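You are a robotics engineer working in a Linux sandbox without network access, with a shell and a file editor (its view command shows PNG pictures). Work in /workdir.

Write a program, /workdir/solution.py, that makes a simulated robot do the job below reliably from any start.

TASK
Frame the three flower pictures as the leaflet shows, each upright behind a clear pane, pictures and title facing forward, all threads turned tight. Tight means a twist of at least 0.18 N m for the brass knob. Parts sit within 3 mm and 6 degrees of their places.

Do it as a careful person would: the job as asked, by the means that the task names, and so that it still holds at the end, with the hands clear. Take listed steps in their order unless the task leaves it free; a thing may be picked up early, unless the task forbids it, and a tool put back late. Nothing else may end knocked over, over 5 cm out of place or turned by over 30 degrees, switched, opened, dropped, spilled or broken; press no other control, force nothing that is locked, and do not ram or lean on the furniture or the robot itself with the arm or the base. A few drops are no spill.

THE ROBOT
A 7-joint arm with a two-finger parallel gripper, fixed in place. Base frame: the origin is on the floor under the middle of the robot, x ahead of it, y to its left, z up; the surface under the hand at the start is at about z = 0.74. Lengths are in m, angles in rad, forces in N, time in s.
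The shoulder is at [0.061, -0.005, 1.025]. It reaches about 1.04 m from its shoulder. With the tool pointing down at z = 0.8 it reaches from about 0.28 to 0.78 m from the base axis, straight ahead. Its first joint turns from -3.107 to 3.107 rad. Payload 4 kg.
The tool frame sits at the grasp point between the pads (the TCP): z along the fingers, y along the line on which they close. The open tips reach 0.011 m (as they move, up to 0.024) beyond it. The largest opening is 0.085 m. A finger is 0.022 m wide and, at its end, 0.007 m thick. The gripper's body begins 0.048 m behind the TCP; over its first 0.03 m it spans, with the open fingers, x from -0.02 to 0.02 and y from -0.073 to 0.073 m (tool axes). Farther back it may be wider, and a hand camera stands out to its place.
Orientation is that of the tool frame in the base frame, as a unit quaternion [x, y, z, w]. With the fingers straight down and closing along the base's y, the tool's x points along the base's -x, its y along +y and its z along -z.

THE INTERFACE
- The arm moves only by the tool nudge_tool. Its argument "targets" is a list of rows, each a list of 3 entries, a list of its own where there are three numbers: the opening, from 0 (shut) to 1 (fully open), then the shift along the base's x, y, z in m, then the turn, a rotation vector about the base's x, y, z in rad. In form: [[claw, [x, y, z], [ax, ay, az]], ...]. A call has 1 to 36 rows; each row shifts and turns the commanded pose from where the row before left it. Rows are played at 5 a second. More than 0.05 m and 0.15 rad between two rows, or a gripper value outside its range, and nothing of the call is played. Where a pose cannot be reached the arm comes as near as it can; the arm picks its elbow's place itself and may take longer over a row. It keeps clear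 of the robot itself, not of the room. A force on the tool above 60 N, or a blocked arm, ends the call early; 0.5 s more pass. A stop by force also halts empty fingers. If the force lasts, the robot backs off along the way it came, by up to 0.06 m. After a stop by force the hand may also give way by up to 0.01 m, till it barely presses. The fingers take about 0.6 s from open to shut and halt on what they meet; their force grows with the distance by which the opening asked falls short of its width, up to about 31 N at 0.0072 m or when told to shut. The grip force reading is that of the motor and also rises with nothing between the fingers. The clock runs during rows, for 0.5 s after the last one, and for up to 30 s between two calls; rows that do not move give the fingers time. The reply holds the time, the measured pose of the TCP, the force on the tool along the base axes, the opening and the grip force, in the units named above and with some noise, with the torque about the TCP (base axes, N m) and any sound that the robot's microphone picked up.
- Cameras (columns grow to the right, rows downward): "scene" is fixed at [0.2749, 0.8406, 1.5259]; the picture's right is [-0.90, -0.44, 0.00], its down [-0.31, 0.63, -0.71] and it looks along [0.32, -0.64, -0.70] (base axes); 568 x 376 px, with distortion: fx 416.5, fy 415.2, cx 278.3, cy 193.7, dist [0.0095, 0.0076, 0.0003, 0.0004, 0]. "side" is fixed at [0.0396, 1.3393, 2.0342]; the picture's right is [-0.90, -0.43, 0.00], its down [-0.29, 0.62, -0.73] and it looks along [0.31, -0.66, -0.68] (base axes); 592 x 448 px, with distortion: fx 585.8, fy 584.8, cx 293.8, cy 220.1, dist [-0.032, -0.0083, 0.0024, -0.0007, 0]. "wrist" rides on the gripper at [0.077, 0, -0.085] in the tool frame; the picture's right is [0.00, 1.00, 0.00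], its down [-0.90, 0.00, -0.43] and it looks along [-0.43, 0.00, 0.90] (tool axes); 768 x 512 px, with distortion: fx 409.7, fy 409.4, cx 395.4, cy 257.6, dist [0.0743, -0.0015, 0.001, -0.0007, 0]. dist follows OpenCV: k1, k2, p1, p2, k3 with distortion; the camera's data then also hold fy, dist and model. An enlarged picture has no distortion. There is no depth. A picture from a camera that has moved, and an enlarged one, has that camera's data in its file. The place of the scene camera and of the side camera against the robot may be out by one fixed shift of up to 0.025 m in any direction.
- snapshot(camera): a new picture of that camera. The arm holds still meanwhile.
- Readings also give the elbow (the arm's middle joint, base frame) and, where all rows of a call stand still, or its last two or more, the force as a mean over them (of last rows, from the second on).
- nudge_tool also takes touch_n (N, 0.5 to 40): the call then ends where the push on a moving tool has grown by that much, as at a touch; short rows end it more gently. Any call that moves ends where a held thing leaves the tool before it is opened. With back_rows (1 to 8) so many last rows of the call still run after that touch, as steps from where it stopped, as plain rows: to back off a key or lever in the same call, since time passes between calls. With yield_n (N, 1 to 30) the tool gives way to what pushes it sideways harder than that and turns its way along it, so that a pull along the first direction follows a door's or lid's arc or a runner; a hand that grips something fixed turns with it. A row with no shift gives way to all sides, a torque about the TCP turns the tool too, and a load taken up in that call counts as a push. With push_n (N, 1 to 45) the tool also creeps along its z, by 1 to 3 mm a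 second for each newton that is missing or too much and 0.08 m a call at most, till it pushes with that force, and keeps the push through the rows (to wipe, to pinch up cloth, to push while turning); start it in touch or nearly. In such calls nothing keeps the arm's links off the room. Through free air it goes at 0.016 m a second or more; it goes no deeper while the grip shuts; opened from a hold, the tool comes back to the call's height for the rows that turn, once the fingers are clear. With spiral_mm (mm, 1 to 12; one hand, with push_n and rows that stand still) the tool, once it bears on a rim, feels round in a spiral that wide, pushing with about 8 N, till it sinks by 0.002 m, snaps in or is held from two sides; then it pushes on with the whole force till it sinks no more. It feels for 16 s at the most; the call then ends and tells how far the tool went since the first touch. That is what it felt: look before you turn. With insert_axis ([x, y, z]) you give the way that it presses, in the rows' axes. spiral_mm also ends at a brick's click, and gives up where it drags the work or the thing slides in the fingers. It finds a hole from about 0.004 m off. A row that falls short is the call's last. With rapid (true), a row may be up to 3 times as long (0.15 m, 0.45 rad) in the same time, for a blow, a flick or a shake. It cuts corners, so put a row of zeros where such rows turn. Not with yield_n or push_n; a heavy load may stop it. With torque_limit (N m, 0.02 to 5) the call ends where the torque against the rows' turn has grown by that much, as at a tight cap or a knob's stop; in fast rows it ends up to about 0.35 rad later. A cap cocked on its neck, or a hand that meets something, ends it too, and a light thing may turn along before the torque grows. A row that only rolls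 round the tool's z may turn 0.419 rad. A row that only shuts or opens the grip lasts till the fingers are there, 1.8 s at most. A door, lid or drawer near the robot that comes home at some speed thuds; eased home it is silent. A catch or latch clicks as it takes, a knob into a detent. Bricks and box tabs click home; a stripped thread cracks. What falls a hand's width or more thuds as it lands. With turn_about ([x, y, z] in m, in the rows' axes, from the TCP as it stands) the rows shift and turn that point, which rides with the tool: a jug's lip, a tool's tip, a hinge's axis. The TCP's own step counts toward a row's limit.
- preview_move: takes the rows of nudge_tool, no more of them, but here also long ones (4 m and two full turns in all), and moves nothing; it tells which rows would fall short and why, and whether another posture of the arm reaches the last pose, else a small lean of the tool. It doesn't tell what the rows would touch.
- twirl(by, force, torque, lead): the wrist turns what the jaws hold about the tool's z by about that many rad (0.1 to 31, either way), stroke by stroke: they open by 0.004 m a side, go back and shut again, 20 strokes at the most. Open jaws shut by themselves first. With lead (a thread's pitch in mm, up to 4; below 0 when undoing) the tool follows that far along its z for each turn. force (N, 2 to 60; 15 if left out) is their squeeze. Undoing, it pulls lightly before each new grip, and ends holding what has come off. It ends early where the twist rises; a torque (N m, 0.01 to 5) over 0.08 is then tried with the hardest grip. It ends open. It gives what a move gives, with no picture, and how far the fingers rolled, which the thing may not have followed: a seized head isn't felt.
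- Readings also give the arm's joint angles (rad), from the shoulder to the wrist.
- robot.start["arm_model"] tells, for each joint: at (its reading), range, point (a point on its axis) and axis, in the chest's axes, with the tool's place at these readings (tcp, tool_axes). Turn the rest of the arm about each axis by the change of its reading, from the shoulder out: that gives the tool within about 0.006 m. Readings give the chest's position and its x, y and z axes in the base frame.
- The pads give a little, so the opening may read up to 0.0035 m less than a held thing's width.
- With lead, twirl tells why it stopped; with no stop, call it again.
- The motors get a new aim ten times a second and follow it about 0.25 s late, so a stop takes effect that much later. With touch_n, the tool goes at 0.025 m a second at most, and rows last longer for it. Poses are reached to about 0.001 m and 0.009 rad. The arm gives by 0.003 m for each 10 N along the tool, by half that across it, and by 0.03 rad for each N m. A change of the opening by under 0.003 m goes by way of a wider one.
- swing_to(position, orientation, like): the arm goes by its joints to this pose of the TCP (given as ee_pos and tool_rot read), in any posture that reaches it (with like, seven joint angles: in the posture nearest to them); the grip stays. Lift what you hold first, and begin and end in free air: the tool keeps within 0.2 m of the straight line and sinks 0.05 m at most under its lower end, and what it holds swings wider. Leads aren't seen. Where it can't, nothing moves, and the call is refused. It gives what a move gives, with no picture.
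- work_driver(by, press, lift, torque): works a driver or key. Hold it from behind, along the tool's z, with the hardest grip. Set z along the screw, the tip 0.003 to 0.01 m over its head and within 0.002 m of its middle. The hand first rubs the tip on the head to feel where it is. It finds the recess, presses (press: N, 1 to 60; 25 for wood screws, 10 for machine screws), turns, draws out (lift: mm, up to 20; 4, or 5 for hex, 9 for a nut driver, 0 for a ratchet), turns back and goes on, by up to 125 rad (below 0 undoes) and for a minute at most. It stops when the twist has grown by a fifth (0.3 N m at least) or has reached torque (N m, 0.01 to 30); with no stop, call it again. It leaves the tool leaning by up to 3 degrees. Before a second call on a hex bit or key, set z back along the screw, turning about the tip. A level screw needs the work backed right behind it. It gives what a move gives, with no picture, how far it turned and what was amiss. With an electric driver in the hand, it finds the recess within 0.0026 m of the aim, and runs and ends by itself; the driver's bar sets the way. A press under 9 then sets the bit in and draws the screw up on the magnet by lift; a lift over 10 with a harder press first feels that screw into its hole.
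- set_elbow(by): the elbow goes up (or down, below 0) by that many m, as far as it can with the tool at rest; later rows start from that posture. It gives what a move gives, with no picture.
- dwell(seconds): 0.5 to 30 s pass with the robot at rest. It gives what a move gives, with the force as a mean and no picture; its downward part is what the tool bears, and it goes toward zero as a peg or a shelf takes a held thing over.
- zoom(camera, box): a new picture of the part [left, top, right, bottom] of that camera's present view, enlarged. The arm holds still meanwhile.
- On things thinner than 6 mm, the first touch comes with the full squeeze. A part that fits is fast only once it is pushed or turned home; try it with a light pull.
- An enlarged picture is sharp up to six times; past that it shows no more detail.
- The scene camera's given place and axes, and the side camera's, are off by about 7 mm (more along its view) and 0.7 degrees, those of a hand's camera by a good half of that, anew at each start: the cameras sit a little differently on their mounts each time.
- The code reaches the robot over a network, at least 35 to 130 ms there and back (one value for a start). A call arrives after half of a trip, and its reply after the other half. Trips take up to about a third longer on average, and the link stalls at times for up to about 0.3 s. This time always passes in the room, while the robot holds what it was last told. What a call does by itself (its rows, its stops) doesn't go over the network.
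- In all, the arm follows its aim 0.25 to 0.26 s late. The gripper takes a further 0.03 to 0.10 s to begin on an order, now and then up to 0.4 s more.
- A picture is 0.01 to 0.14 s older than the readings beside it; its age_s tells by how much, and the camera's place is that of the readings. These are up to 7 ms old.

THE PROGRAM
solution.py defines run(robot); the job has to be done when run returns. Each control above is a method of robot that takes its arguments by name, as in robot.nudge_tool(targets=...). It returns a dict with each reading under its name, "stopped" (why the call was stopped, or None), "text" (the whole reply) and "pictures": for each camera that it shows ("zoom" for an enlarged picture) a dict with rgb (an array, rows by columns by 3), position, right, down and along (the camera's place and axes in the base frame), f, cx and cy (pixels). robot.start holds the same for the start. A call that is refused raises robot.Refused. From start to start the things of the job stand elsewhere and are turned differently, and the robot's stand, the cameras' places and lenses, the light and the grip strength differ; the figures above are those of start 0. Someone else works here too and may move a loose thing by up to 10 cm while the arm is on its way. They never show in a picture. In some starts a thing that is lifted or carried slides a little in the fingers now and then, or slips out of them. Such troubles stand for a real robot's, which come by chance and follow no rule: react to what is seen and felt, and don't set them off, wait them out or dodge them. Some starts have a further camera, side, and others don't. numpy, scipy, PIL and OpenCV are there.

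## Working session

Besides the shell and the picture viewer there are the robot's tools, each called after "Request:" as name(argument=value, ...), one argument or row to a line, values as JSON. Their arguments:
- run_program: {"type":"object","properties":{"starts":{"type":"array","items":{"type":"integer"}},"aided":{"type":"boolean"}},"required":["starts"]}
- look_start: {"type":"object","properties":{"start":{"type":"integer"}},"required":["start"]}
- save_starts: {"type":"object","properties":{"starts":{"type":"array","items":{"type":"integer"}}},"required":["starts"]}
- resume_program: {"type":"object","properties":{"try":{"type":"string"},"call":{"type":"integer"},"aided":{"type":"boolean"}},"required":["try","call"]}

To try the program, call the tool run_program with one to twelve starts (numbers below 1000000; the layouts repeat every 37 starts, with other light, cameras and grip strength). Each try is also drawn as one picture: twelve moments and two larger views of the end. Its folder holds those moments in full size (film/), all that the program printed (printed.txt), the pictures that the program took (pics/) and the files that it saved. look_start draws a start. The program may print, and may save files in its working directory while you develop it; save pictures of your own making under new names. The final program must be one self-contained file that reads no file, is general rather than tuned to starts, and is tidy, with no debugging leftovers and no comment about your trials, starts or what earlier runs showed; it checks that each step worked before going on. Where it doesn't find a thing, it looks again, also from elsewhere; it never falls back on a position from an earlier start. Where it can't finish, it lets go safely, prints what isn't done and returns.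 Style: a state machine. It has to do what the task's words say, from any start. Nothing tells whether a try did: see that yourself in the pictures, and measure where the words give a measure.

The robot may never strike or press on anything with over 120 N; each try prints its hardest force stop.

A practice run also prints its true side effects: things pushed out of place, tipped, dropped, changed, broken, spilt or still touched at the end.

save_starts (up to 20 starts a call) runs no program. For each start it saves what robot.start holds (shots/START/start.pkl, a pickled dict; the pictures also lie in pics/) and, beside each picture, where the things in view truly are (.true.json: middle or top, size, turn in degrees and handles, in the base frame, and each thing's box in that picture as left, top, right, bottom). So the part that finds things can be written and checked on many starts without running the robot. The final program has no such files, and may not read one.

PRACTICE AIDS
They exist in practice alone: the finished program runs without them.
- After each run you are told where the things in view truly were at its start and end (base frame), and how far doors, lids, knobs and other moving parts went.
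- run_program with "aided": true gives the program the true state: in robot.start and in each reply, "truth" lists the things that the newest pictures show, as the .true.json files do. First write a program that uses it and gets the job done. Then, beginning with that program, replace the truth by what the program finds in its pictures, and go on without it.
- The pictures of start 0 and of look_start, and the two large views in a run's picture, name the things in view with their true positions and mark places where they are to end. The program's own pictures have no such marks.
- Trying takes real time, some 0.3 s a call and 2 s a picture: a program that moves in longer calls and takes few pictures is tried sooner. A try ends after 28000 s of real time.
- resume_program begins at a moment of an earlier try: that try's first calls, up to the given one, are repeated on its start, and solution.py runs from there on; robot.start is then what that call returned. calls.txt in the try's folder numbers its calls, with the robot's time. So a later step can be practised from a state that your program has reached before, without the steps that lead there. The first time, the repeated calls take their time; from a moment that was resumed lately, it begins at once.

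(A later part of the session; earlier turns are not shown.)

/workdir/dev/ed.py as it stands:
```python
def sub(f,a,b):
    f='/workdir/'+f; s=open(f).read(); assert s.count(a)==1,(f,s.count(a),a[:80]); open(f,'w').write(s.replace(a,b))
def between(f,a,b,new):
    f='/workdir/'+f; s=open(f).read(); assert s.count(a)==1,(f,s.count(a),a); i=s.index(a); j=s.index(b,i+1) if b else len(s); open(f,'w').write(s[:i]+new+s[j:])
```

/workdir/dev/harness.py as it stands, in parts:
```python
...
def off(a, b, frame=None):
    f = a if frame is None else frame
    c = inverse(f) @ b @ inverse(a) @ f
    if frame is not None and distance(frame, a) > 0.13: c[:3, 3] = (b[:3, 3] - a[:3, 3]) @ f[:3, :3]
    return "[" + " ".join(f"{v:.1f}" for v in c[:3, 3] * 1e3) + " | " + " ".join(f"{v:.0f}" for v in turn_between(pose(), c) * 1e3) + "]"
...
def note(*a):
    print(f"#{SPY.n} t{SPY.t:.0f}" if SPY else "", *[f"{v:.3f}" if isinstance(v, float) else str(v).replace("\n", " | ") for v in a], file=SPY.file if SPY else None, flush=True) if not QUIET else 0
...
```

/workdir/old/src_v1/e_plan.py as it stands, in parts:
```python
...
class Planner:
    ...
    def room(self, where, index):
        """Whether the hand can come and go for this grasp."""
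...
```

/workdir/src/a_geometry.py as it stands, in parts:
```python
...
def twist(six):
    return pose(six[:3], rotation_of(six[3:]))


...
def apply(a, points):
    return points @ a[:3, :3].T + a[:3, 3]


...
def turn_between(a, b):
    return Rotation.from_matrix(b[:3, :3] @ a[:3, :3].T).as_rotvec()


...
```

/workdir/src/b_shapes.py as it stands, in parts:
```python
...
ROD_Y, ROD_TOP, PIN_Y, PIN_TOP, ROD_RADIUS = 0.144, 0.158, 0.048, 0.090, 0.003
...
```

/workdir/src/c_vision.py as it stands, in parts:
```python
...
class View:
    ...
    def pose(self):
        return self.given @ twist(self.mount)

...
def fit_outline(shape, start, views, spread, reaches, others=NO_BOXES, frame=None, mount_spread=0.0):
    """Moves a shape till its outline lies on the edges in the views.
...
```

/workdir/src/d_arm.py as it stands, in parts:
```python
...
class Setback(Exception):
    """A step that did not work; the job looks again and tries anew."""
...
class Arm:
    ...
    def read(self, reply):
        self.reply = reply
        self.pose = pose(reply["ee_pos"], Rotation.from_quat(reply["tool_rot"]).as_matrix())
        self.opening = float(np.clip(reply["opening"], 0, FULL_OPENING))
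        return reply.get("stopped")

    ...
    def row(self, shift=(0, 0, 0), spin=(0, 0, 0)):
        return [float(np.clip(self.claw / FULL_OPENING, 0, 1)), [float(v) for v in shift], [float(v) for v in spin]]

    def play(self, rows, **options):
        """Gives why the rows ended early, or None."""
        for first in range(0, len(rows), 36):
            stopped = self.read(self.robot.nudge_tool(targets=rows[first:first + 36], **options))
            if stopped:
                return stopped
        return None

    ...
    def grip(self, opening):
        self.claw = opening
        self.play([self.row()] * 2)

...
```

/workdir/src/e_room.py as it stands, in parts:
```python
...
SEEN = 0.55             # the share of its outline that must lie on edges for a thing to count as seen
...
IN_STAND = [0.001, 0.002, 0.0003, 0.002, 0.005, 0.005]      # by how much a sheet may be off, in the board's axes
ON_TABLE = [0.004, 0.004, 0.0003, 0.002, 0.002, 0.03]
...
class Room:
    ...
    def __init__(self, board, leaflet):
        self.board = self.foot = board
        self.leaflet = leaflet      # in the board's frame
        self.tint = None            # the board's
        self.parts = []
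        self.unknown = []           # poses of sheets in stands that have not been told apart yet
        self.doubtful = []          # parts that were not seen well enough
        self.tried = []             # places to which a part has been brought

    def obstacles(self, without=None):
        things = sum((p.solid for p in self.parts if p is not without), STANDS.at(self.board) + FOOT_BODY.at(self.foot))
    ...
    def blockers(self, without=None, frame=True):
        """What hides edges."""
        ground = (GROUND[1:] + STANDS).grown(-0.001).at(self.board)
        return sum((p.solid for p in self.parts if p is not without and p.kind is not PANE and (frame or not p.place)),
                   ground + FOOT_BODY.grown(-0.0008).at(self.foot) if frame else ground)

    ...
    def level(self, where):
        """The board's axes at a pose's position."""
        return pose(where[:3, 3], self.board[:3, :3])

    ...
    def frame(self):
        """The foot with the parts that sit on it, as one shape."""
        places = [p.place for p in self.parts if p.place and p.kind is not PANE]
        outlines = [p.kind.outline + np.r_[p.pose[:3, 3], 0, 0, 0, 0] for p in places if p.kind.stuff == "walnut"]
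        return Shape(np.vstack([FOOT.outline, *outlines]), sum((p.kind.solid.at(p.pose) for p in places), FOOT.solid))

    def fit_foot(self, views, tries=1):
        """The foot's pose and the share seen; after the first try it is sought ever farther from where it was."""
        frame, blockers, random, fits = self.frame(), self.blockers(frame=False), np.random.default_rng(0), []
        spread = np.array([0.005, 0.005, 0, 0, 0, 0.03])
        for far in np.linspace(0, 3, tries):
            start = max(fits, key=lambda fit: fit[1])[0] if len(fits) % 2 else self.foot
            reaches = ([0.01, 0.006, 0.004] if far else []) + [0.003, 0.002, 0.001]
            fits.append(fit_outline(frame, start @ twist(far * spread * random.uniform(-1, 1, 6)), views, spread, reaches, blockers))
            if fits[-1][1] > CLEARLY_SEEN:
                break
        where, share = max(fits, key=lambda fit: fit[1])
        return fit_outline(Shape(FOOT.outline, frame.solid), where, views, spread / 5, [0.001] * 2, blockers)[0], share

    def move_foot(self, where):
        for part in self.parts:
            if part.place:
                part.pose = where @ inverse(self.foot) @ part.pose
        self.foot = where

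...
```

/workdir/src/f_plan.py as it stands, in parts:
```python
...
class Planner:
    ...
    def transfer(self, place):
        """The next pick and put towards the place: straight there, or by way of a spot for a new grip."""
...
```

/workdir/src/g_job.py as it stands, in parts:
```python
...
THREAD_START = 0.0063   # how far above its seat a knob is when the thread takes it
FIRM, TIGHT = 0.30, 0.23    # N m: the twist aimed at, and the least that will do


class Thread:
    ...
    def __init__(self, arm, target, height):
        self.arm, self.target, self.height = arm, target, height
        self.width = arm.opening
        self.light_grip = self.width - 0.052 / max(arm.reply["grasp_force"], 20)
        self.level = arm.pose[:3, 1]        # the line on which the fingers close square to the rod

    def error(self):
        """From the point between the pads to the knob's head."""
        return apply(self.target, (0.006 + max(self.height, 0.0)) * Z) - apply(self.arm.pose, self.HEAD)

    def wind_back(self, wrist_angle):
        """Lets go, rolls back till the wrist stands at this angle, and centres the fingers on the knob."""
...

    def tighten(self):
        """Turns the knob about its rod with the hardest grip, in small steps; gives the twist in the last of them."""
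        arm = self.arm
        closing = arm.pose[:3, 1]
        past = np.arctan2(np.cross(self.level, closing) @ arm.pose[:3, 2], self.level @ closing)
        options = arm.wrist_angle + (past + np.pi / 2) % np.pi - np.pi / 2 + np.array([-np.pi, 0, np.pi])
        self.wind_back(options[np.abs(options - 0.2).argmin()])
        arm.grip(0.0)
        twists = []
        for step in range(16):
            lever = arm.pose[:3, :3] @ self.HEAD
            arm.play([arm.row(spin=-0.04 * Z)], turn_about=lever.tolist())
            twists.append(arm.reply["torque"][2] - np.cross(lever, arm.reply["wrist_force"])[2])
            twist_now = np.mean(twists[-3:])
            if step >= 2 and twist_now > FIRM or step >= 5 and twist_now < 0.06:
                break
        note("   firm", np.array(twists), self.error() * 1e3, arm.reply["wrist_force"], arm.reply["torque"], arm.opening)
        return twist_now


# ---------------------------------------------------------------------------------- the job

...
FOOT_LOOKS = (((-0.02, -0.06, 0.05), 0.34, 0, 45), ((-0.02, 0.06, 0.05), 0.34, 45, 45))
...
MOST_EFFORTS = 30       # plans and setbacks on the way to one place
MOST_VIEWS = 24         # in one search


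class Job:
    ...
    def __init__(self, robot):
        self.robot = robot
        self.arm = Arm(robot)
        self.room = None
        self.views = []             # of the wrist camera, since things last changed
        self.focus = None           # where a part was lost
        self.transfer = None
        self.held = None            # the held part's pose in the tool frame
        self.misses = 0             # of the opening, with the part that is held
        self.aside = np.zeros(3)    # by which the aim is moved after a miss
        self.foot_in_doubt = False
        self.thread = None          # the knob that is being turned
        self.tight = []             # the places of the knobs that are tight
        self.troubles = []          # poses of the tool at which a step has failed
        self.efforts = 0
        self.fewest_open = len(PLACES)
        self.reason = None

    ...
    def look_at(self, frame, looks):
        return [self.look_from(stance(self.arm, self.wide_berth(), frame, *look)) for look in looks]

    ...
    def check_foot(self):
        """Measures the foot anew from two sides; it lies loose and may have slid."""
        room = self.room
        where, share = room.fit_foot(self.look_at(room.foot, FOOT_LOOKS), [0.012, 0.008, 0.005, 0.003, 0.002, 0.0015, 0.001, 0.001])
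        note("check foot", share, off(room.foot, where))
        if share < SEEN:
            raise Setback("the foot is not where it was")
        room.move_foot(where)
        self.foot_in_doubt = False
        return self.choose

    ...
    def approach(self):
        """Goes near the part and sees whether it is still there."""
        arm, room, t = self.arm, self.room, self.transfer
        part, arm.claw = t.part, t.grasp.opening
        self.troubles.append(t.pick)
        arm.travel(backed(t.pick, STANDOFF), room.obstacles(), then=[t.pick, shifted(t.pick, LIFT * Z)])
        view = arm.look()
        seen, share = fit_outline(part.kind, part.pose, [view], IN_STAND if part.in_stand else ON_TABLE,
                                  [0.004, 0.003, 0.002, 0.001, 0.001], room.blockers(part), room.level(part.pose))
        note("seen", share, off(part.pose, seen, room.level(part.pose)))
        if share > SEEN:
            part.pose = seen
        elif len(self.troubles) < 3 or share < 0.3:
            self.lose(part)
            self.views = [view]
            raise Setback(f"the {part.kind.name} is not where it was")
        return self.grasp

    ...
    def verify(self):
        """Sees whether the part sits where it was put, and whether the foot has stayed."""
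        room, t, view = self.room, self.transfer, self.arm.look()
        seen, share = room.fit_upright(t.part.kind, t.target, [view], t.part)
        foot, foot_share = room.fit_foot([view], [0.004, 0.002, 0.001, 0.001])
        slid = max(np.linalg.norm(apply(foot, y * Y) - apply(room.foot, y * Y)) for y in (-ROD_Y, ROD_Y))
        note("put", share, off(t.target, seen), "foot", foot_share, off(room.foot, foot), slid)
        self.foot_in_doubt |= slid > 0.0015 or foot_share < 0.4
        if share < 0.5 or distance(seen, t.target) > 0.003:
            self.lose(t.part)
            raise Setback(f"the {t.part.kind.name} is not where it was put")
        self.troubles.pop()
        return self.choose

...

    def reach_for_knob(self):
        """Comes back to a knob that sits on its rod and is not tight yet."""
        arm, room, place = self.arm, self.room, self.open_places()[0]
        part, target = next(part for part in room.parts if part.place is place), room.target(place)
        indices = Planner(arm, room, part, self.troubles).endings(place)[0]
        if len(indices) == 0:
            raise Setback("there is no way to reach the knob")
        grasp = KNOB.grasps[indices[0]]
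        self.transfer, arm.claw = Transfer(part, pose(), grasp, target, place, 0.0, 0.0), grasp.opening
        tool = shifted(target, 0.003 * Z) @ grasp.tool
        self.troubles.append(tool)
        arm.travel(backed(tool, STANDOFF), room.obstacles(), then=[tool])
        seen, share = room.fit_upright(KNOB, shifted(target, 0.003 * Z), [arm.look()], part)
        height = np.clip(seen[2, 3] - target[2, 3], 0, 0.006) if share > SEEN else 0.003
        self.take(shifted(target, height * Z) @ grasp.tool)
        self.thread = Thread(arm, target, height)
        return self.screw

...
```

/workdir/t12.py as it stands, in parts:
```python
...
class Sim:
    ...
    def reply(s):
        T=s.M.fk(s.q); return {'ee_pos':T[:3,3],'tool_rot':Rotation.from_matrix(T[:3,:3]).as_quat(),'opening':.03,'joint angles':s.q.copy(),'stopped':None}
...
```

```bash
cd /workdir && cat t38.py t33.py t28.py
```

```text
exec(open('dev/lib.py').read())
QUIET=1-int(os.environ.get('L',0)); LOUD=1-QUIET
for run in sys.argv[1:]:
    d=runlog(run); ks=sorted(d['saved']); E=endstate(run); V=runviews(run,E['arm'].mount)
    a=min(k for k in ks if d['saved'][k][0] in('choose','approach','end')); r=loads(d['saved'][a][1])['room']
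    vs=[V[k] for k in V if k<=a]; r.parts=[]; r.unknown=[]; r.tried=[]; t0=time.time(); r.take_stock(vs,.68)
    tp=true_parts(shot(int(run.split('start')[1]))[1],r.board); out=[]
    for p in r.parts:
        q=min((q for q in tp if q.kind is p.kind),key=lambda q:distance(q.pose,p.pose)); e=(p.pose[:3,3]-q.pose[:3,3])@r.board[:3,:3]*1e3
        if np.linalg.norm(e)>2.5: out.append(f"{p.kind.name}@{apply(inverse(r.board),p.pose[:3,3]).round(3)} {e.round(1)}")
    print(run,len(vs),f'{time.time()-t0:.0f}s','missing',[k.name for k in r.missing().elements()],'; '.join(out))
exec(open('dev/lib.py').read())
ims=[]
for run,n,nm in (('019_start6',220,'fern'),('019_start7',257,'poppy')):
    S=endstate(run); V=runviews(run,S['arm'].mount); r=S['room']; out=[]
    for k,v in V.items():
        t=[x for x in v.truth if nm in x['name']]
        if k>n and t:
            c=np.array(t[0]['centre']); u=v.project(c[None])[0]
            if v.inside(u[None],60)[0] and len(out)<4:
                x0,y0=np.clip(u[0]-190,0,768-380).astype(int),np.clip(u[1]-150,0,512-300).astype(int); out.append(v.rgb[y0:y0+300,x0:x0+380]); tt=t[0]
    print(run,tt,apply(inverse(r.board),np.array(tt['centre'])),'lost at',apply(inverse(r.board),tool_of([c for c in runlog(run)['log'] if c[0]==n][0][3])[:3,3]))
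    ims+=out+[np.zeros_like(out[0])]*(4-len(out))
save(grid(ims,4))
exec(open('dev/lib.py').read())
run,a,b=sys.argv[1],int(sys.argv[2]),int(sys.argv[3])
d=runlog(run); prev=None; tot=0
for n,name,kw,r in d['log']:
    if 'ee_pos' in r:
        t=tool_of(r)
        if a<=n<=b:
            hp=apply(t,Thread.HEAD); tot+=turn_between(prev,t)[2]
            ks=[x for x in r.get('truth') or [] if 'knob' in x['name'] and np.linalg.norm(np.array(x['centre'])-hp)<.04]
            if n==a: print(ks)
            print(n,f"turn {np.degrees(tot):.1f}",'Tz',r['torque'][2],f"op {r['opening']*1e3:.1f} g {r['grasp_force']}",[(k['centre'],k['yaw'],k.get('tilt')) for k in ks])
        prev=t
```

```bash
cd /workdir && for s in 0 3 4 8 9 10 19; do echo "--- $s"; grep -E "   firm|pull" runs/019_start$s/notes.txt | cut -c1-260 | head -12; done
```

```text
--- 0
#377 t719 pull True [-0.5 0.1 0.0 | 2 9 -11] [-1.1, -2.8, 0.2]
#438 t848    firm [0.064 0.109 0.125 0.161 0.093 0.12  0.079 0.273 0.198 0.369 0.305 0.35 ] [-0.12   0.005 -0.068] [0.7, 0.1, -0.3] [-0.06, -0.04, 0.35] 0.026
#459 t880 pull True [-0.5 0.0 -0.1 | 0 -0 3] [-1.0, -0.5, -1.5]
#525 t1008    firm [0.061 0.128 0.112 0.121 0.158 0.158 0.172 0.129 0.214 0.313 0.301 0.353] [ 0.074 -0.12   1.128] [-2.1, 1.2, -3.8] [0.0, 0.05, 0.36] 0.026
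--- 3
#374 t710 pull True [-0.4 -0.0 0.0 | -0 -0 3] [-0.9, -1.3, 0.4]
#433 t840    firm [0.054 0.086 0.187 0.164 0.148 0.238 0.211 0.262 0.363 0.313] [-0.286 -0.475  0.146] [1.1, 1.8, 0.1] [0.02, -0.09, 0.32] 0.026
#455 t875 pull True [0.1 0.1 0.2 | -3 1 3] [-1.8, -0.2, -0.6]
#522 t1014    firm [0.18  0.12  0.21  0.249 0.19  0.25  0.339 0.329] [ 0.271 -0.363  0.811] [2.9, 0.8, 0.1] [-0.14, -0.02, 0.33] 0.026
--- 4
#365 t705 pull True [0.1 0.0 0.1 | -1 2 -0] [-0.7, 1.6, -0.7]
#435 t843    firm [0.062 0.095 0.067 0.054 0.139 0.108 0.136 0.138 0.117 0.111 0.106 0.127 0.169 0.19  0.223 0.193] [-0.478  0.108 -0.237] [0.5, -0.7, -0.5] [-0.06, -0.06, 0.19] 0.026
#455 t861    firm [0.129 0.17  0.13  0.132 0.169 0.156 0.172 0.185 0.207 0.064 0.151 0.108 0.16  0.17  0.148 0.092] [0.261 0.304 0.987] [0.2, 4.3, 1.4] [0.16, 0.05, 0.11] 0.027
#475 t881    firm [0.153 0.163 0.126 0.115 0.082 0.101 0.07  0.136 0.142 0.118 0.137 0.123 0.119 0.116 0.176 0.127] [ 9.259  3.464 -0.144] [3.4, 11.0, 1.0] [0.25, -0.01, 0.18] 0.027
#495 t902    firm [ 0.164  0.163  0.138  0.156  0.091 -0.022  0.147  0.095  0.147  0.121  0.155  0.158  0.087  0.171  0.217  0.213] [17.674 10.431  3.655] [3.6, 12.8, 2.8] [0.29, -0.02, 0.27] 0.027
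#515 t921    firm [0.134 0.118 0.128 0.099 0.124 0.08  0.213 0.149 0.203 0.199 0.17  0.092 0.095 0.133 0.177 0.182] [25.141 13.321  5.124] [0.1, 9.5, 1.0] [0.21, 0.01, 0.21] 0.026
#535 t939    firm [0.153 0.114 0.147 0.052 0.053 0.109 0.107 0.021 0.086 0.101 0.108 0.058 0.113 0.166 0.053 0.119] [28.53  18.543  5.623] [3.2, 10.7, 5.3] [0.23, -0.11, 0.16] 0.027
#545 t950    firm [-0.011 -0.029 -0.021  0.042 -0.007  0.002] [32.883 19.354  7.758] [-3.1, 0.1, -0.2] [-0.02, 0.06, -0.01] 0.000
--- 8
#396 t740 pull True [0.4 -0.1 0.2 | 3 0 0] [0.1, 0.6, 0.3]
#463 t876    firm [0.139 0.148 0.238 0.197 0.186 0.218 0.207 0.197 0.236 0.216 0.257 0.337 0.368] [ 0.252  0.229 -0.539] [-3.6, 0.2, -0.1] [0.0, 0.01, 0.37] 0.026
#484 t905 pull True [0.0 0.0 0.0 | 1 -2 0] [-0.8, -1.1, -0.2]
#556 t1033    firm [0.137 0.097 0.107 0.153 0.168 0.137 0.173 0.155 0.258 0.234 0.295 0.323 0.318] [0.861 0.174 0.087] [-2.8, 1.7, 0.4] [-0.01, 0.13, 0.31] 0.026
--- 9
#367 t726 pull True [-1.8 0.2 0.1 | 2 7 -1] [-0.7, 3.5, -3.5]
#432 t853    firm [0.061 0.153 0.133 0.122 0.185 0.246 0.275 0.199 0.259 0.25  0.145 0.118 0.195 0.16  0.171 0.192] [-0.971 -0.607  0.972] [0.9, -0.8, -3.6] [-0.08, -0.04, 0.19] 0.026
#452 t870    firm [0.27  0.277 0.182 0.21  0.215 0.227 0.19  0.243 0.32  0.29  0.281 0.228 0.213 0.187 0.237 0.19 ] [ 0.496 -0.622  0.69 ] [-2.6, 2.4, 0.1] [0.13, 0.06, 0.19] 0.026
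#459 t877    firm [0.296 0.353 0.312] [0.64  0.007 0.1  ] [-0.1, -1.1, -0.7] [0.11, 0.19, 0.31] 0.027
#483 t918 pull True [-0.1 0.0 0.5 | 0 0 0] [0.2, 0.3, 0.6]
#558 t1058    firm [0.139 0.09  0.18  0.179 0.21  0.249 0.249 0.309 0.209 0.239 0.199 0.159 0.179 0.219 0.259 0.24 ] [0.398 0.011 1.234] [0.4, 0.3, -0.4] [0.02, 0.09, 0.24] 0.025
--- 10
#458 t880 pull True [0.2 0.2 1.3 | 2 1 0] [0.2, -1.6, 0.6]
#528 t1020    firm [0.158 0.23  0.12  0.25  0.249 0.229 0.118 0.189 0.14  0.21  0.21  0.29  0.31  0.25  0.25  0.23 ] [-0.255 -0.164  1.184] [0.2, -1.3, -2.8] [0.02, 0.1, 0.23] 0.026
#559 t1064 pull False [-0.5 -0.3 8.6 | 1 3 4] [0.5, -0.7, -0.4]
#572 t1081 pull True [-0.5 0.1 0.2 | -0 -0 -3] [-1.8, 0.2, -0.5]
#647 t1207    firm [0.191 0.152 0.182 0.182 0.152 0.192 0.262 0.232 0.203 0.282 0.232 0.242 0.132 0.262 0.241 0.292] [0.379 0.238 0.498] [-2.2, -3.5, 0.9] [-0.08, 0.01, 0.29] 0.025
--- 19
#369 t714 pull False [0.1 -0.7 6.0 | 5 -0 6] [0.7, -0.4, -0.4]
#419 t784 pull False [2.0 -1.4 7.4 | -3 -9 4] [-0.4, -0.2, -0.4]
#432 t802 pull False [0.2 0.4 7.3 | 0 0 0] [-0.5, -0.6, -1.5]
#444 t818 pull False [1.0 0.1 7.2 | 0 0 0] [0.1, -0.8, -1.1]
#456 t835 pull False [0.2 -0.1 7.6 | 3 0 0] [0.2, -0.5, 0.5]
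#504 t905 pull True [0.1 -0.0 0.0 | -1 -1 -2] [-1.1, 0.1, -0.2]
#574 t1060    firm [0.104 0.143 0.233 0.117 0.159 0.171 0.192 0.254 0.229 0.203 0.19  0.197 0.183 0.138 0.173 0.134] [ 0.243 -0.771  0.713] [-0.1, 3.9, 0.2] [0.14, 0.01, 0.14] 0.026
#594 t1080    firm [0.273 0.18  0.117 0.207 0.192 0.182 0.221 0.133 0.141 0.147 0.207 0.17  0.207 0.195 0.188 0.218] [ 6.887 -0.908  0.165] [3.5, 12.0, 0.9] [0.38, -0.1, 0.24] 0.027
#614 t1101    firm [0.219 0.148 0.215 0.201 0.18  0.178 0.166 0.145 0.153 0.176 0.155 0.137 0.244 0.273 0.283 0.254] [ 6.833 -0.433  0.322] [3.9, 11.5, 1.7] [0.31, -0.11, 0.27] 0.027
#652 t1165 pull False [0.6 -0.9 7.8 | 1 -2 -0] [0.9, 0.2, -0.9]
#664 t1182 pull False [0.3 -1.5 6.9 | -1 2 2] [0.3, 0.6, -1.5]
#677 t1201 pull False [0.4 -0.1 7.9 | -1 -3 -7] [-0.5, -0.6, -0.8]
```

```bash
cd /workdir && grep -nE "   (firm|down|back)|pull" runs/019_start0/notes.txt | cut -c1-200 | head -34; cat t29.py
```

```text
262:#376 t718    down 2.180 2.178 5.953 [-0.543  0.824 -0.884] [-3.6, -4.3, 0.7] [-0.08, -0.02, 0.0] 0.027 7.900 None
263:#377 t719 pull True [-0.5 0.1 0.0 | 2 9 -11] [-1.1, -2.8, 0.2]
264:#380 t726    back [-1.15  -1.172 -0.698] [-0.664  0.532  0.5  ] 1.798
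265:#382 t732    down 4.196 4.201 5.285 [ 0.122 -0.84  -0.106] [2.7, 3.6, -0.1] [0.06, -0.08, 0.04] 0.027 8.800 None
266:#385 t739    back [ 0.019 -0.834 -0.106] [ 0.224  0.132 -0.709] 1.794
267:#387 t745    down 4.196 4.202 4.616 [ 0.185 -0.459 -0.186] [0.0, 3.5, 0.4] [0.06, -0.12, 0.01] 0.028 9.000 None
268:#390 t751    back [0.385 1.041 0.514] [ 0.329 -0.771  0.623] 1.759
269:#392 t758    down 4.165 4.168 3.953 [-0.103 -0.089 -0.026] [0.6, 0.3, 0.7] [-0.02, 0.01, 0.0] 0.027 9.000 None
270:#395 t764    back [-0.102 -0.084 -0.126] [-0.019 -0.708  1.367] 1.792
271:#397 t770    down 4.192 4.197 3.285 [-0.015 -0.159  0.082] [1.3, -3.1, -0.1] [-0.07, -0.05, 0.0] 0.027 9.400 None
272:#400 t777    back [ 0.616 -1.099 -0.015] [-0.162 -0.529 -0.114] 1.754
273:#402 t783    down 4.154 4.151 2.624 [-0.184  0.242 -0.584] [-1.1, 1.0, 0.8] [0.01, -0.06, -0.02] 0.027 8.900 None
274:#405 t789    back [-0.184  0.242 -0.684] [ 0.087 -0.631  0.398] 1.777
275:#407 t795    down 4.177 4.176 1.959 [-0.097 -1.315  0.5  ] [1.1, 1.9, -0.5] [0.06, -0.07, 0.0] 0.027 9.000 None
276:#410 t802    back [ 0.64  -0.708  0.55 ] [ 0.581 -0.05   0.568] 1.712
277:#412 t808    down 4.114 4.115 1.304 [-0.166 -0.284  0.611] [1.4, 2.4, -0.1] [0.06, -0.05, -0.02] 0.027 8.400 None
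278:#415 t814    back [-0.166 -0.284  0.411] [ 0.292  0.005 -1.101] 1.754
279:#417 t820    down 4.156 4.160 0.642 [-0.012 -1.265  0.84 ] [1.2, 3.8, -0.3] [0.07, -0.03, 0.02] 0.027 8.600 None
280:#420 t827    back [-0.016 -1.259  0.74 ] [-0.571  0.041  0.037] 1.740
281:#422 t833    down 4.140 3.140 0.143 [ 0.317 -0.23   0.524] [-1.0, 1.6, -0.4] [0.02, 0.04, -0.08] 0.027 8.800 stopped in row 9: the torque grew by the amount asked; the commanded pose is now the me
283:#425 t836    back [ 0.238 -0.205  0.523] [ 0.354 -0.318  0.349] -0.159
284:#438 t848    firm [0.064 0.109 0.125 0.161 0.093 0.12  0.079 0.273 0.198 0.369 0.305 0.35 ] [-0.12   0.005 -0.068] [0.7, 0.1, -0.3] [-0.06, -0.04, 0.35] 0.026
296:#458 t878    down 3.664 3.668 5.716 [ 0.042  0.648 -2.273] [-2.6, -1.1, 1.2] [-0.07, -0.1, 0.02] 0.026 7.500 None
297:#459 t880 pull True [-0.5 0.0 -0.1 | 0 -0 3] [-1.0, -0.5, -1.5]
298:#462 t886    back [-0.354  0.247 -2.074] [-0.18   0.259 -1.354] 1.585
299:#464 t892    down 3.985 3.986 5.082 [ 0.292 -0.209  0.116] [-0.7, 0.8, 1.4] [0.02, -0.07, -0.01] 0.026 7.000 None
300:#467 t899    back [ 0.192 -0.209  1.016] [-0.586  0.086  0.215] 1.557
301:#469 t904    down 3.957 3.958 4.452 [ 0.049  0.632 -0.623] [-1.6, -0.8, 0.5] [-0.07, 0.01, -0.04] 0.026 3.500 None
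302:#472 t910    back [-0.041  0.68  -0.715] [0.369 0.175 0.985] 1.541
303:#474 t916    down 3.948 3.948 3.823 [ 0.18  -0.086  1.663] [-0.2, 0.1, -0.2] [-0.01, -0.12, 0.06] 0.026 5.700 None
304:#477 t922    back [ 0.185 -0.124  1.638] [ 0.521 -0.569  0.028] 1.588
305:#479 t927    down 3.988 3.992 3.188 [-0.069 -1.356 -1.521] [2.2, 0.5, 1.1] [-0.01, -0.08, -0.01] 0.027 4.300 None
306:#482 t933    back [ 0.979 -0.597 -0.414] [-0.096 -0.191 -0.113] 1.569
307:#484 t939    down 3.969 3.969 2.556 [-0.475 -0.191 -0.143] [-2.7, -1.6, 1.3] [-0.04, -0.03, 0.0] 0.026 5.900 None
exec(open('dev/lib.py').read())
for run in sys.argv[1:]:
    d=runlog(run); prev=None; py=None; rows=[]; lastn=None
    def flush():
        global rows
        if rows:
            print(run,'#',rows[0][0],'g',rows[0][5]); 
            print('  knob',' '.join(f'{r[2]:5.0f}' for r in rows)); print('  twst',' '.join(f'{r[3]:5.2f}' for r in rows)); print('  open',' '.join(f'{r[4]:5.1f}' for r in rows)); print('  phas',' '.join(f'{r[6]:5.0f}' for r in rows))
        rows=[]
    for n,name,kw,r in d['log']:
        if 'ee_pos' not in r: continue
        t=tool_of(r); hp=apply(t,Thread.HEAD)
        ks=[x for x in r.get('truth') or [] if 'knob' in x['name'] and np.linalg.norm(np.array(x['centre'])-hp)<.02]
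        if 'turn_about' in kw and ks:
            lever=t[:3,:3]@Thread.HEAD; yaw=np.degrees(np.arctan2(t[1,1],t[0,1]))
            rows.append((n,0,ks[0]['yaw'],r['torque'][2]-np.cross(lever,r['wrist_force'])[2],r['opening']*1e3,r['grasp_force'],(yaw-ks[0]['yaw'])%30))
        else: flush()
    flush()
```

```bash
cd /workdir && python t29.py 019_start4 019_start19 019_start9 | cut -c1-130 | head -70
```

```text
019_start4 # 420 g 21.4
  knob  -153  -155  -157  -159  -161  -164  -166  -166  -166  -166  -166  -167  -168  -169  -170  -171
  twst  0.06  0.09  0.07  0.05  0.14  0.11  0.14  0.14  0.12  0.11  0.11  0.13  0.17  0.19  0.22  0.19
  open  26.2  26.2  26.2  26.2  26.2  26.2  26.2  26.2  26.2  26.2  26.2  25.6  25.6  25.9  25.9  25.9
  phas     1     1     1     1     0     1     1    28    26    24    22    20    19    18    16    15
019_start4 # 440 g 21.7
  knob  -171  -171  -171  -172  -172  -172  -172  -172  -173  -173  -173  -173  -173  -173  -173  -173
  twst  0.13  0.17  0.13  0.13  0.17  0.16  0.17  0.18  0.21  0.06  0.15  0.11  0.16  0.17  0.15  0.09
  open  26.6  26.6  26.6  26.6  26.4  26.6  26.6  26.6  26.6  26.6  26.6  26.6  26.3  26.6  26.6  26.6
  phas    17    15    13    11     9     7     5     2     1    28    26    24    22    19    17    17
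019_start4 # 460 g 21.7
  knob  -174  -174  -174  -174  -174  -174  -174  -174  -174  -174  -174  -174  -174  -174  -174  -174
  twst  0.15  0.16  0.13  0.12  0.08  0.10  0.07  0.14  0.14  0.12  0.14  0.12  0.12  0.12  0.18  0.13
  open  27.6  27.6  27.6  27.6  27.3  27.3  27.3  27.3  27.3  27.3  26.6  26.6  27.2  27.2  27.2  27.2
  phas    20    20    18    18    15    15    13    13    11    11     9     9     7     7     4     4
019_start4 # 480 g 22.5
  knob  -174  -174  -174  -174  -174  -174  -174  -174  -174  -174  -174  -174  -174  -174  -174  -174
  twst  0.16  0.16  0.14  0.16  0.09 -0.02  0.15  0.10  0.15  0.12  0.15  0.16  0.09  0.17  0.22  0.21
  open  27.4  27.4  27.4  27.4  27.4  27.4  27.4  27.4  27.4  27.4  27.4  27.4  27.4  27.4  27.4  27.4
  phas    20    19    17    17    15    15    13    13    11    11     9     9     6     6     4     4
019_start4 # 500 g 21.9
  knob  -174  -174  -174  -174  -174  -174  -174  -174  -174  -174  -174  -174  -173  -173  -173  -173
  twst  0.13  0.12  0.13  0.10  0.12  0.08  0.21  0.15  0.20  0.20  0.17  0.09  0.10  0.13  0.18  0.18
  open  27.4  27.4  27.4  27.4  27.4  27.4  26.9  26.9  26.9  26.9  26.9  26.9  26.3  26.3  26.1  26.1
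  phas     2     2     0     0    28    28    26    26    24    24    22    22    18    18    16    16
019_start4 # 520 g 21.7
  knob  -173  -173  -173  -173  -173  -173  -174  -173  -173  -173  -173  -173  -173  -173  -173  -173
  twst  0.15  0.11  0.15  0.05  0.05  0.11  0.11  0.02  0.09  0.10  0.11  0.06  0.12  0.17  0.05  0.12
  open  27.6  27.6  27.6  27.6  27.1  27.1  27.1  27.1  27.1  27.1  27.1  27.1  27.1  27.1  26.9  26.9
  phas    19    19    17    17    15    15    14    13    10    10     8     8     6     6     4     4
019_start19 # 559 g 20.9
  knob  -143  -145  -147  -148  -149  -150  -152  -153  -154  -154  -155  -155  -155  -155  -155  -156
  twst  0.10  0.14  0.23  0.12  0.16  0.17  0.19  0.25  0.23  0.20  0.19  0.20  0.18  0.14  0.17  0.13
  open  26.5  26.5  26.5  26.5  26.5  26.5  26.0  26.0  26.3  26.3  26.3  26.3  26.3  26.3  26.3  26.3
  phas    21    21    20    19    18    17    16    15    14    11    10     8     5     3     1     2
019_start19 # 579 g 21.5
  knob  -156  -156  -156  -156  -156  -157  -157  -157  -157  -157  -157  -157  -157  -158  -158  -158
  twst  0.27  0.18  0.12  0.21  0.19  0.18  0.22  0.13  0.14  0.15  0.21  0.17  0.21  0.20  0.19  0.22
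  open  26.3  26.6  26.6  26.6  26.6  26.6  26.6  26.6  26.6  26.6  26.6  26.6  26.7  26.7  26.7  26.7
  phas     4     2     1    29    27    28    26    23    23    21    19    19    17    16    16    14
019_start19 # 599 g 20.8
  knob  -158  -158  -158  -158  -159  -159  -159  -159  -159  -159  -159  -159  -159  -160  -160  -160
  twst  0.22  0.15  0.21  0.20  0.18  0.18  0.17  0.15  0.15  0.18  0.16  0.14  0.24  0.27  0.28  0.25
  open  26.4  26.4  26.4  26.4  26.4  26.4  26.4  26.4  26.4  26.1  26.1  26.1  26.1  26.1  26.6  26.6
  phas    12    12    10     7     8     6     4     4     2    30    27    27    25    24    22    22
019_start9 # 417 g 32.7
  knob  -121  -123  -126  -128  -130  -133  -135  -137  -139  -140  -140  -140  -140  -140  -140  -141
  twst  0.06  0.15  0.13  0.12  0.19  0.25  0.28  0.20  0.26  0.25  0.14  0.12  0.19  0.16  0.17  0.19
  open  25.5  25.5  25.5  25.5  25.5  25.5  25.5  26.0  26.0  26.0  26.0  26.0  26.0  25.7  25.7  25.7
  phas    29    29    30    30    29    30    30    29    29    28    25    23    21    18    16    15
019_start9 # 437 g 33.2
  knob  -141  -141  -141  -141  -142  -142  -142  -142  -142  -143  -143  -143  -143  -143  -144  -144
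  twst  0.27  0.28  0.18  0.21  0.22  0.23  0.19  0.24  0.32  0.29  0.28  0.23  0.21  0.19  0.24  0.19
  open  26.4  26.4  26.4  26.7  26.6  26.6  26.6  26.6  26.6  26.6  26.6  26.9  26.9  26.4  26.4  26.4
  phas    18    16    14    12    10     8     6     4     1    30    28    25    23    20    19    17
019_start9 # 457 g 32.4
  knob  -144  -144  -144
  twst  0.30  0.35  0.31
  open  26.8  26.8  26.8
  phas    22    19    17
019_start9 # 543 g 32.9
  knob   -79   -81   -84   -86   -88   -90   -92   -94   -94   -94   -94   -94   -95   -95   -95   -95
  twst  0.14  0.09  0.18  0.18  0.21  0.25  0.25  0.31  0.21  0.24  0.20  0.16  0.18  0.22  0.26  0.24
  open  25.5  25.5  25.5  25.5  25.5  25.5  25.5  25.5  25.9  25.9  25.9  25.4  25.4  25.4  25.4  25.4
  phas    18    17    18    18    17    17    17    17    14    12    10     7     6     4     2    29
```

```bash
cd /workdir && cat > /tmp/e1.py <<'EOF'
exec(open('/workdir/dev/ed.py').read())
g='src/g_job.py'
sub(g,'''FIRM, TIGHT = 0.30, 0.23    # N m: the twist aimed at, and the least that will do
''','''FIRM, TIGHT = 0.30, 0.21    # N m: the twist aimed at, and the least that will do where the pads slip before that
''')
sub(g,'''        self.level = arm.pose[:3, 1]        # the line on which the fingers close square to the rod
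''','''        self.level = arm.pose[:3, 1]        # the line on which the fingers close square to the rod
        self.twists = []                    # the highest of each stroke with the hardest grip
''')
between(g,'''    def tighten(self):
        """Turns the knob about its rod''','''# ---------------------------------------------------------------------------------- the job''','''    def swivel(self, by):
        """Turns the tool about the rod, and gives the twist with which the knob holds against that."""
        arm, count = self.arm, int(abs(by) / 0.14) + 1
        lever = arm.pose[:3, :3] @ self.HEAD
        arm.play([arm.row(spin=by / count * Z)] * count, turn_about=lever.tolist())
        if np.linalg.norm(self.error()) > 0.005:
            raise Setback("the fingers have strayed from the knob")
        return arm.reply["torque"][2] - np.cross(lever, arm.reply["wrist_force"])[2]

    def tighten(self):
        """Turns the knob in small steps with the hardest grip and lets go; gives the highest twist."""
        arm = self.arm
        closing = arm.pose[:3, 1]
        past = np.arctan2(np.cross(self.level, closing) @ arm.pose[:3, 2], self.level @ closing)
        options = arm.wrist_angle + (past + np.pi / 2) % np.pi - np.pi / 2 + np.array([-np.pi, 0, np.pi])
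        self.wind_back(options[np.abs(options - 0.2).argmin()])
        square, twists, highest = arm.pose, [], 0.0
        self.swivel(0.32)
        arm.grip(0.0)
        while highest < FIRM and len(twists) < (16 if highest > 0.07 else 6):
            twists.append(self.swivel(-0.04))
            highest = max(highest, sum(twists[-3:]) / 3)
        note("   firm", np.array(twists), highest, self.error() * 1e3, arm.reply["wrist_force"], arm.reply["torque"], arm.opening)
        arm.grip(self.width + 0.012)
        self.swivel(turn_between(arm.pose, square)[2])
        return highest


''')
between(g,'''    def tighten(self):
        """One short stroke''','''    def reach_for_knob''','''    def tighten(self):
        """One short stroke with the hardest grip. Where the pads slip early, each further stroke gains a little."""
        twists = self.thread.twists
        twists.append(self.thread.tighten())
        if twists[-1] < 0.08 and len(twists) < MOST_STROKES:
            return self.screw
        if max(twists) < FIRM and sum(twist > TIGHT for twist in twists) < 3 and len(twists) < MOST_STROKES:
            return self.tighten
        if max(twists) < TIGHT:
            self.faults.append(f"a knob took a twist of {max(twists):.2f} N m only")
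        self.tight.append(self.transfer.place)
        return self.release

''')
sub(g,'''MOST_VIEWS = 24         # in one search
''','''MOST_VIEWS = 24         # in one search
MOST_STROKES = 10       # with the hardest grip, on one knob
''')
sub(g,'''        self.troubles = []          # poses of the tool at which a step has failed
''','''        self.troubles = []          # poses of the tool at which a step has failed
        self.faults = []            # what is amiss with the finished frame
''')
sub(g,'''        where, share = room.fit_foot(self.look_at(room.foot, FOOT_LOOKS), [0.012, 0.008, 0.005, 0.003, 0.002, 0.0015, 0.001, 0.001])
        note("check foot", share, off(room.foot, where))
        if share < SEEN:
            raise Setback("the foot is not where it was")
        room.move_foot(where)
''','''        where, share = room.fit_foot(self.look_at(room.foot, FOOT_LOOKS), 40)
        note("check foot", share, off(room.foot, where))
        if share < SEEN:
            raise Setback("the foot is not where it was")
        if room.slide_to(where) > 0.0008:
            room.move_foot(where)
''')
sub(g,'''        foot, foot_share = room.fit_foot([view], [0.004, 0.002, 0.001, 0.001])
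        slid = max(np.linalg.norm(apply(foot, y * Y) - apply(room.foot, y * Y)) for y in (-ROD_Y, ROD_Y))
        note("put", share, off(t.target, seen), "foot", foot_share, off(room.foot, foot), slid)
        self.foot_in_doubt |= slid > 0.0015 or foot_share < 0.4
''','''        foot, foot_share = room.fit_foot([view])
        note("put", share, off(t.target, seen), "foot", foot_share, off(room.foot, foot), room.slide_to(foot))
        self.foot_in_doubt |= t.place is not None and (room.slide_to(foot) > 0.0015 or foot_share < 0.4)
''')
e='src/e_room.py'
sub(e,'''        frame, blockers, random, fits = self.frame(), self.blockers(frame=False), np.random.default_rng(0), []
''','''        frame, blockers, fits = self.frame(), self.blockers(frame=False), []
''')
sub(e,'''far * spread * random.uniform(-1, 1, 6)''','''far * spread * self.random.uniform(-1, 1, 6)''')
sub(e,'''        self.tried = []             # places to which a part has been brought
''','''        self.tried = []             # places to which a part has been brought
        self.random = np.random.default_rng(0)
''')
sub(e,'''    def move_foot(self, where):''','''    def slide_to(self, where):
        """How far the outer rods would move if the foot went to this pose."""
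        return max(np.linalg.norm(apply(where, y * Y) - apply(self.foot, y * Y)) for y in (-ROD_Y, ROD_Y))

    def move_foot(self, where):''')
sub(g,'''        seen, share = fit_outline(part.kind, part.pose, [view], IN_STAND if part.in_stand else ON_TABLE,
                                  [0.004, 0.003, 0.002, 0.001, 0.001], room.blockers(part), room.level(part.pose))
''','''        seen, share = room.refit(part, view)
''')
EOF
python /tmp/e1.py; grep -n "standing\|fronts\|seen " runs/019_start1/notes.txt | cut -c1-170 | head -60
```

```text
7:#27 t62 standing title plate [1.0]
8:#27 t62 standing pane [1.0, 0.73, 0.64, 0.57, 0.51, 0.2]
9:#27 t62 fronts [(0.99, 'popp'), (0.98, 'rose'), (0.97, 'fern'), (0.61, 'fern'), (0.45, 'popp'), (0.3, 'popp'), (0.14, 'rose')]
20:#34 t86 standing pane [0.2]
21:#34 t86 fronts [(0.14, 'rose'), (0.14, 'fern'), (0.1, 'popp'), (0.06, 'rose'), (0.05, 'fern'), (0.0, 'popp'), (0.0, 'fern')]
26:#40 t100 standing pane [0.41]
27:#40 t100 fronts [(0.44, 'popp'), (0.19, 'rose'), (0.14, 'fern'), (0.06, 'rose'), (0.05, 'fern'), (0.0, 'popp'), (0.0, 'fern')]
30:#47 t114 standing pane [0.89]
31:#47 t114 fronts [(0.44, 'popp'), (0.29, 'rose'), (0.26, 'rose'), (0.19, 'rose'), (0.14, 'fern'), (0.1, 'popp'), (0.08, 'fern')]
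37:#50 t136 seen 0.829 [0.3 0.6 -0.0 | -0 0 -0]
52:#78 t196 seen 0.900 [-0.0 0.1 -0.0 | -0 0 0]
66:#101 t247 seen 0.258 [0.5 2.2 -0.0 | -0 0 -8]
71:#102 t250 fronts []
75:#110 t266 fronts []
79:#113 t279 seen 0.348 [-0.1 1.7 0.0 | -0 -0 -7]
84:#114 t282 fronts []
88:#117 t292 seen 0.958 [0.1 0.0 -0.0 | -0 -0 0]
98:#132 t315 fronts []
104:#135 t327 seen 0.795 [0.1 0.3 -0.0 | -0 -0 1]
117:#160 t370 seen 0.825 [1.0 -0.2 -0.0 | -0 0 -3]
129:#180 t402 seen 0.826 [0.0 0.6 -0.0 | -0 -0 1]
148:#213 t471 seen 0.844 [2.1 1.7 -0.0 | -0 -0 -7]
160:#233 t504 seen 0.973 [-0.3 0.1 0.0 | -0 0 -0]
171:#252 t536 seen 0.911 [-0.1 1.1 -0.0 | 0 0 -0]
183:#272 t566 seen 0.793 [-0.2 0.3 -0.0 | 0 0 1]
195:#292 t598 seen 0.474 [3.3 0.2 -0.0 | 0 4 1]
200:#292 t598 standing pane [0.19, 0.0, 0.0, 0.0]
201:#292 t598 fronts [(0.0, 'fern'), (0.0, 'rose'), (0.0, 'popp'), (0.0, 'fern'), (0.0, 'rose'), (0.0, 'popp'), (0.0, 'fern')]
204:#298 t610 standing pane [0.39, 0.05, 0.0, 0.0]
205:#298 t610 fronts [(0.43, 'popp'), (0.24, 'popp'), (0.16, 'rose'), (0.14, 'rose'), (0.12, 'fern'), (0.08, 'fern'), (0.05, 'popp')]
208:#304 t618 standing pane [0.39, 0.04, 0.01, 0.0]
209:#304 t618 fronts [(0.43, 'popp'), (0.24, 'popp'), (0.19, 'rose'), (0.17, 'popp'), (0.15, 'rose'), (0.12, 'fern'), (0.1, 'fern')]
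212:#310 t631 standing pane [0.39, 0.13, 0.06, 0.05]
213:#310 t631 fronts [(0.43, 'popp'), (0.24, 'popp'), (0.19, 'rose'), (0.16, 'popp'), (0.15, 'rose'), (0.12, 'fern'), (0.1, 'fern')]
216:#316 t643 standing pane [0.4, 0.16, 0.05, 0.05]
217:#316 t643 fronts [(0.43, 'popp'), (0.24, 'popp'), (0.19, 'rose'), (0.17, 'popp'), (0.16, 'popp'), (0.15, 'rose'), (0.14, 'fern')]
220:#324 t665 standing pane [0.41, 0.16, 0.05, 0.04]
221:#324 t665 fronts [(0.43, 'popp'), (0.24, 'popp'), (0.19, 'rose'), (0.17, 'popp'), (0.15, 'popp'), (0.15, 'rose'), (0.14, 'fern')]
224:#331 t686 standing pane [0.51, 0.19, 0.05, 0.05]
225:#331 t686 fronts [(0.43, 'popp'), (0.41, 'popp'), (0.24, 'popp'), (0.19, 'rose'), (0.16, 'popp'), (0.15, 'popp'), (0.15, 'rose')]
228:#335 t703 seen 0.577 [0.2 0.0 -0.0 | -0 1 -1]
240:#355 t737 seen 0.589 [-1.1 -0.3 -0.0 | 0 -1 -0]
251:#374 t767 seen 0.439 [3.1 0.4 -0.0 | -0 3 -0]
256:#374 t767 standing pane [0.27, 0.23, 0.0, 0.0, 0.0, 0.0]
257:#374 t767 fronts [(0.19, 'popp'), (0.12, 'rose'), (0.07, 'fern'), (0.0, 'fern'), (0.0, 'rose'), (0.0, 'popp'), (0.0, 'fern')]
260:#380 t779 standing pane [0.31, 0.07, 0.06, 0.03, 0.0, 0.0]
261:#380 t779 fronts [(0.42, 'popp'), (0.39, 'popp'), (0.25, 'popp'), (0.24, 'rose'), (0.19, 'rose'), (0.16, 'rose'), (0.15, 'rose')]
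264:#386 t789 standing pane [0.38, 0.35, 0.08, 0.07, 0.06, 0.0]
265:#386 t789 fronts [(0.42, 'popp'), (0.4, 'popp'), (0.25, 'popp'), (0.24, 'rose'), (0.19, 'rose'), (0.16, 'rose'), (0.16, 'fern')]
268:#393 t806 standing pane [0.38, 0.35, 0.15, 0.07, 0.06, 0.06]
269:#393 t806 fronts [(0.43, 'popp'), (0.4, 'popp'), (0.37, 'popp'), (0.25, 'popp'), (0.24, 'rose'), (0.19, 'rose'), (0.17, 'rose')]
272:#400 t824 standing pane [0.35, 0.35, 0.16, 0.15, 0.15, 0.06]
273:#400 t824 fronts [(0.43, 'popp'), (0.4, 'popp'), (0.37, 'popp'), (0.25, 'popp'), (0.24, 'rose'), (0.19, 'rose'), (0.17, 'rose')]
276:#406 t837 standing pane [0.35, 0.35, 0.16, 0.15, 0.15, 0.06]
277:#406 t837 fronts [(0.43, 'popp'), (0.4, 'popp'), (0.37, 'popp'), (0.25, 'popp'), (0.24, 'rose'), (0.19, 'rose'), (0.17, 'rose')]
280:#413 t856 standing pane [0.37, 0.35, 0.17, 0.14, 0.12, 0.06]
281:#413 t856 fronts [(0.43, 'popp'), (0.4, 'popp'), (0.37, 'popp'), (0.26, 'popp'), (0.25, 'popp'), (0.24, 'rose'), (0.2, 'rose')]
284:#420 t874 standing pane [0.35, 0.35, 0.18, 0.16, 0.11, 0.06]
285:#420 t874 fronts [(0.43, 'popp'), (0.4, 'popp'), (0.37, 'popp'), (0.26, 'popp'), (0.25, 'popp'), (0.24, 'rose'), (0.2, 'rose')]
288:#426 t888 standing pane [0.35, 0.35, 0.29, 0.2, 0.16, 0.16]
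```

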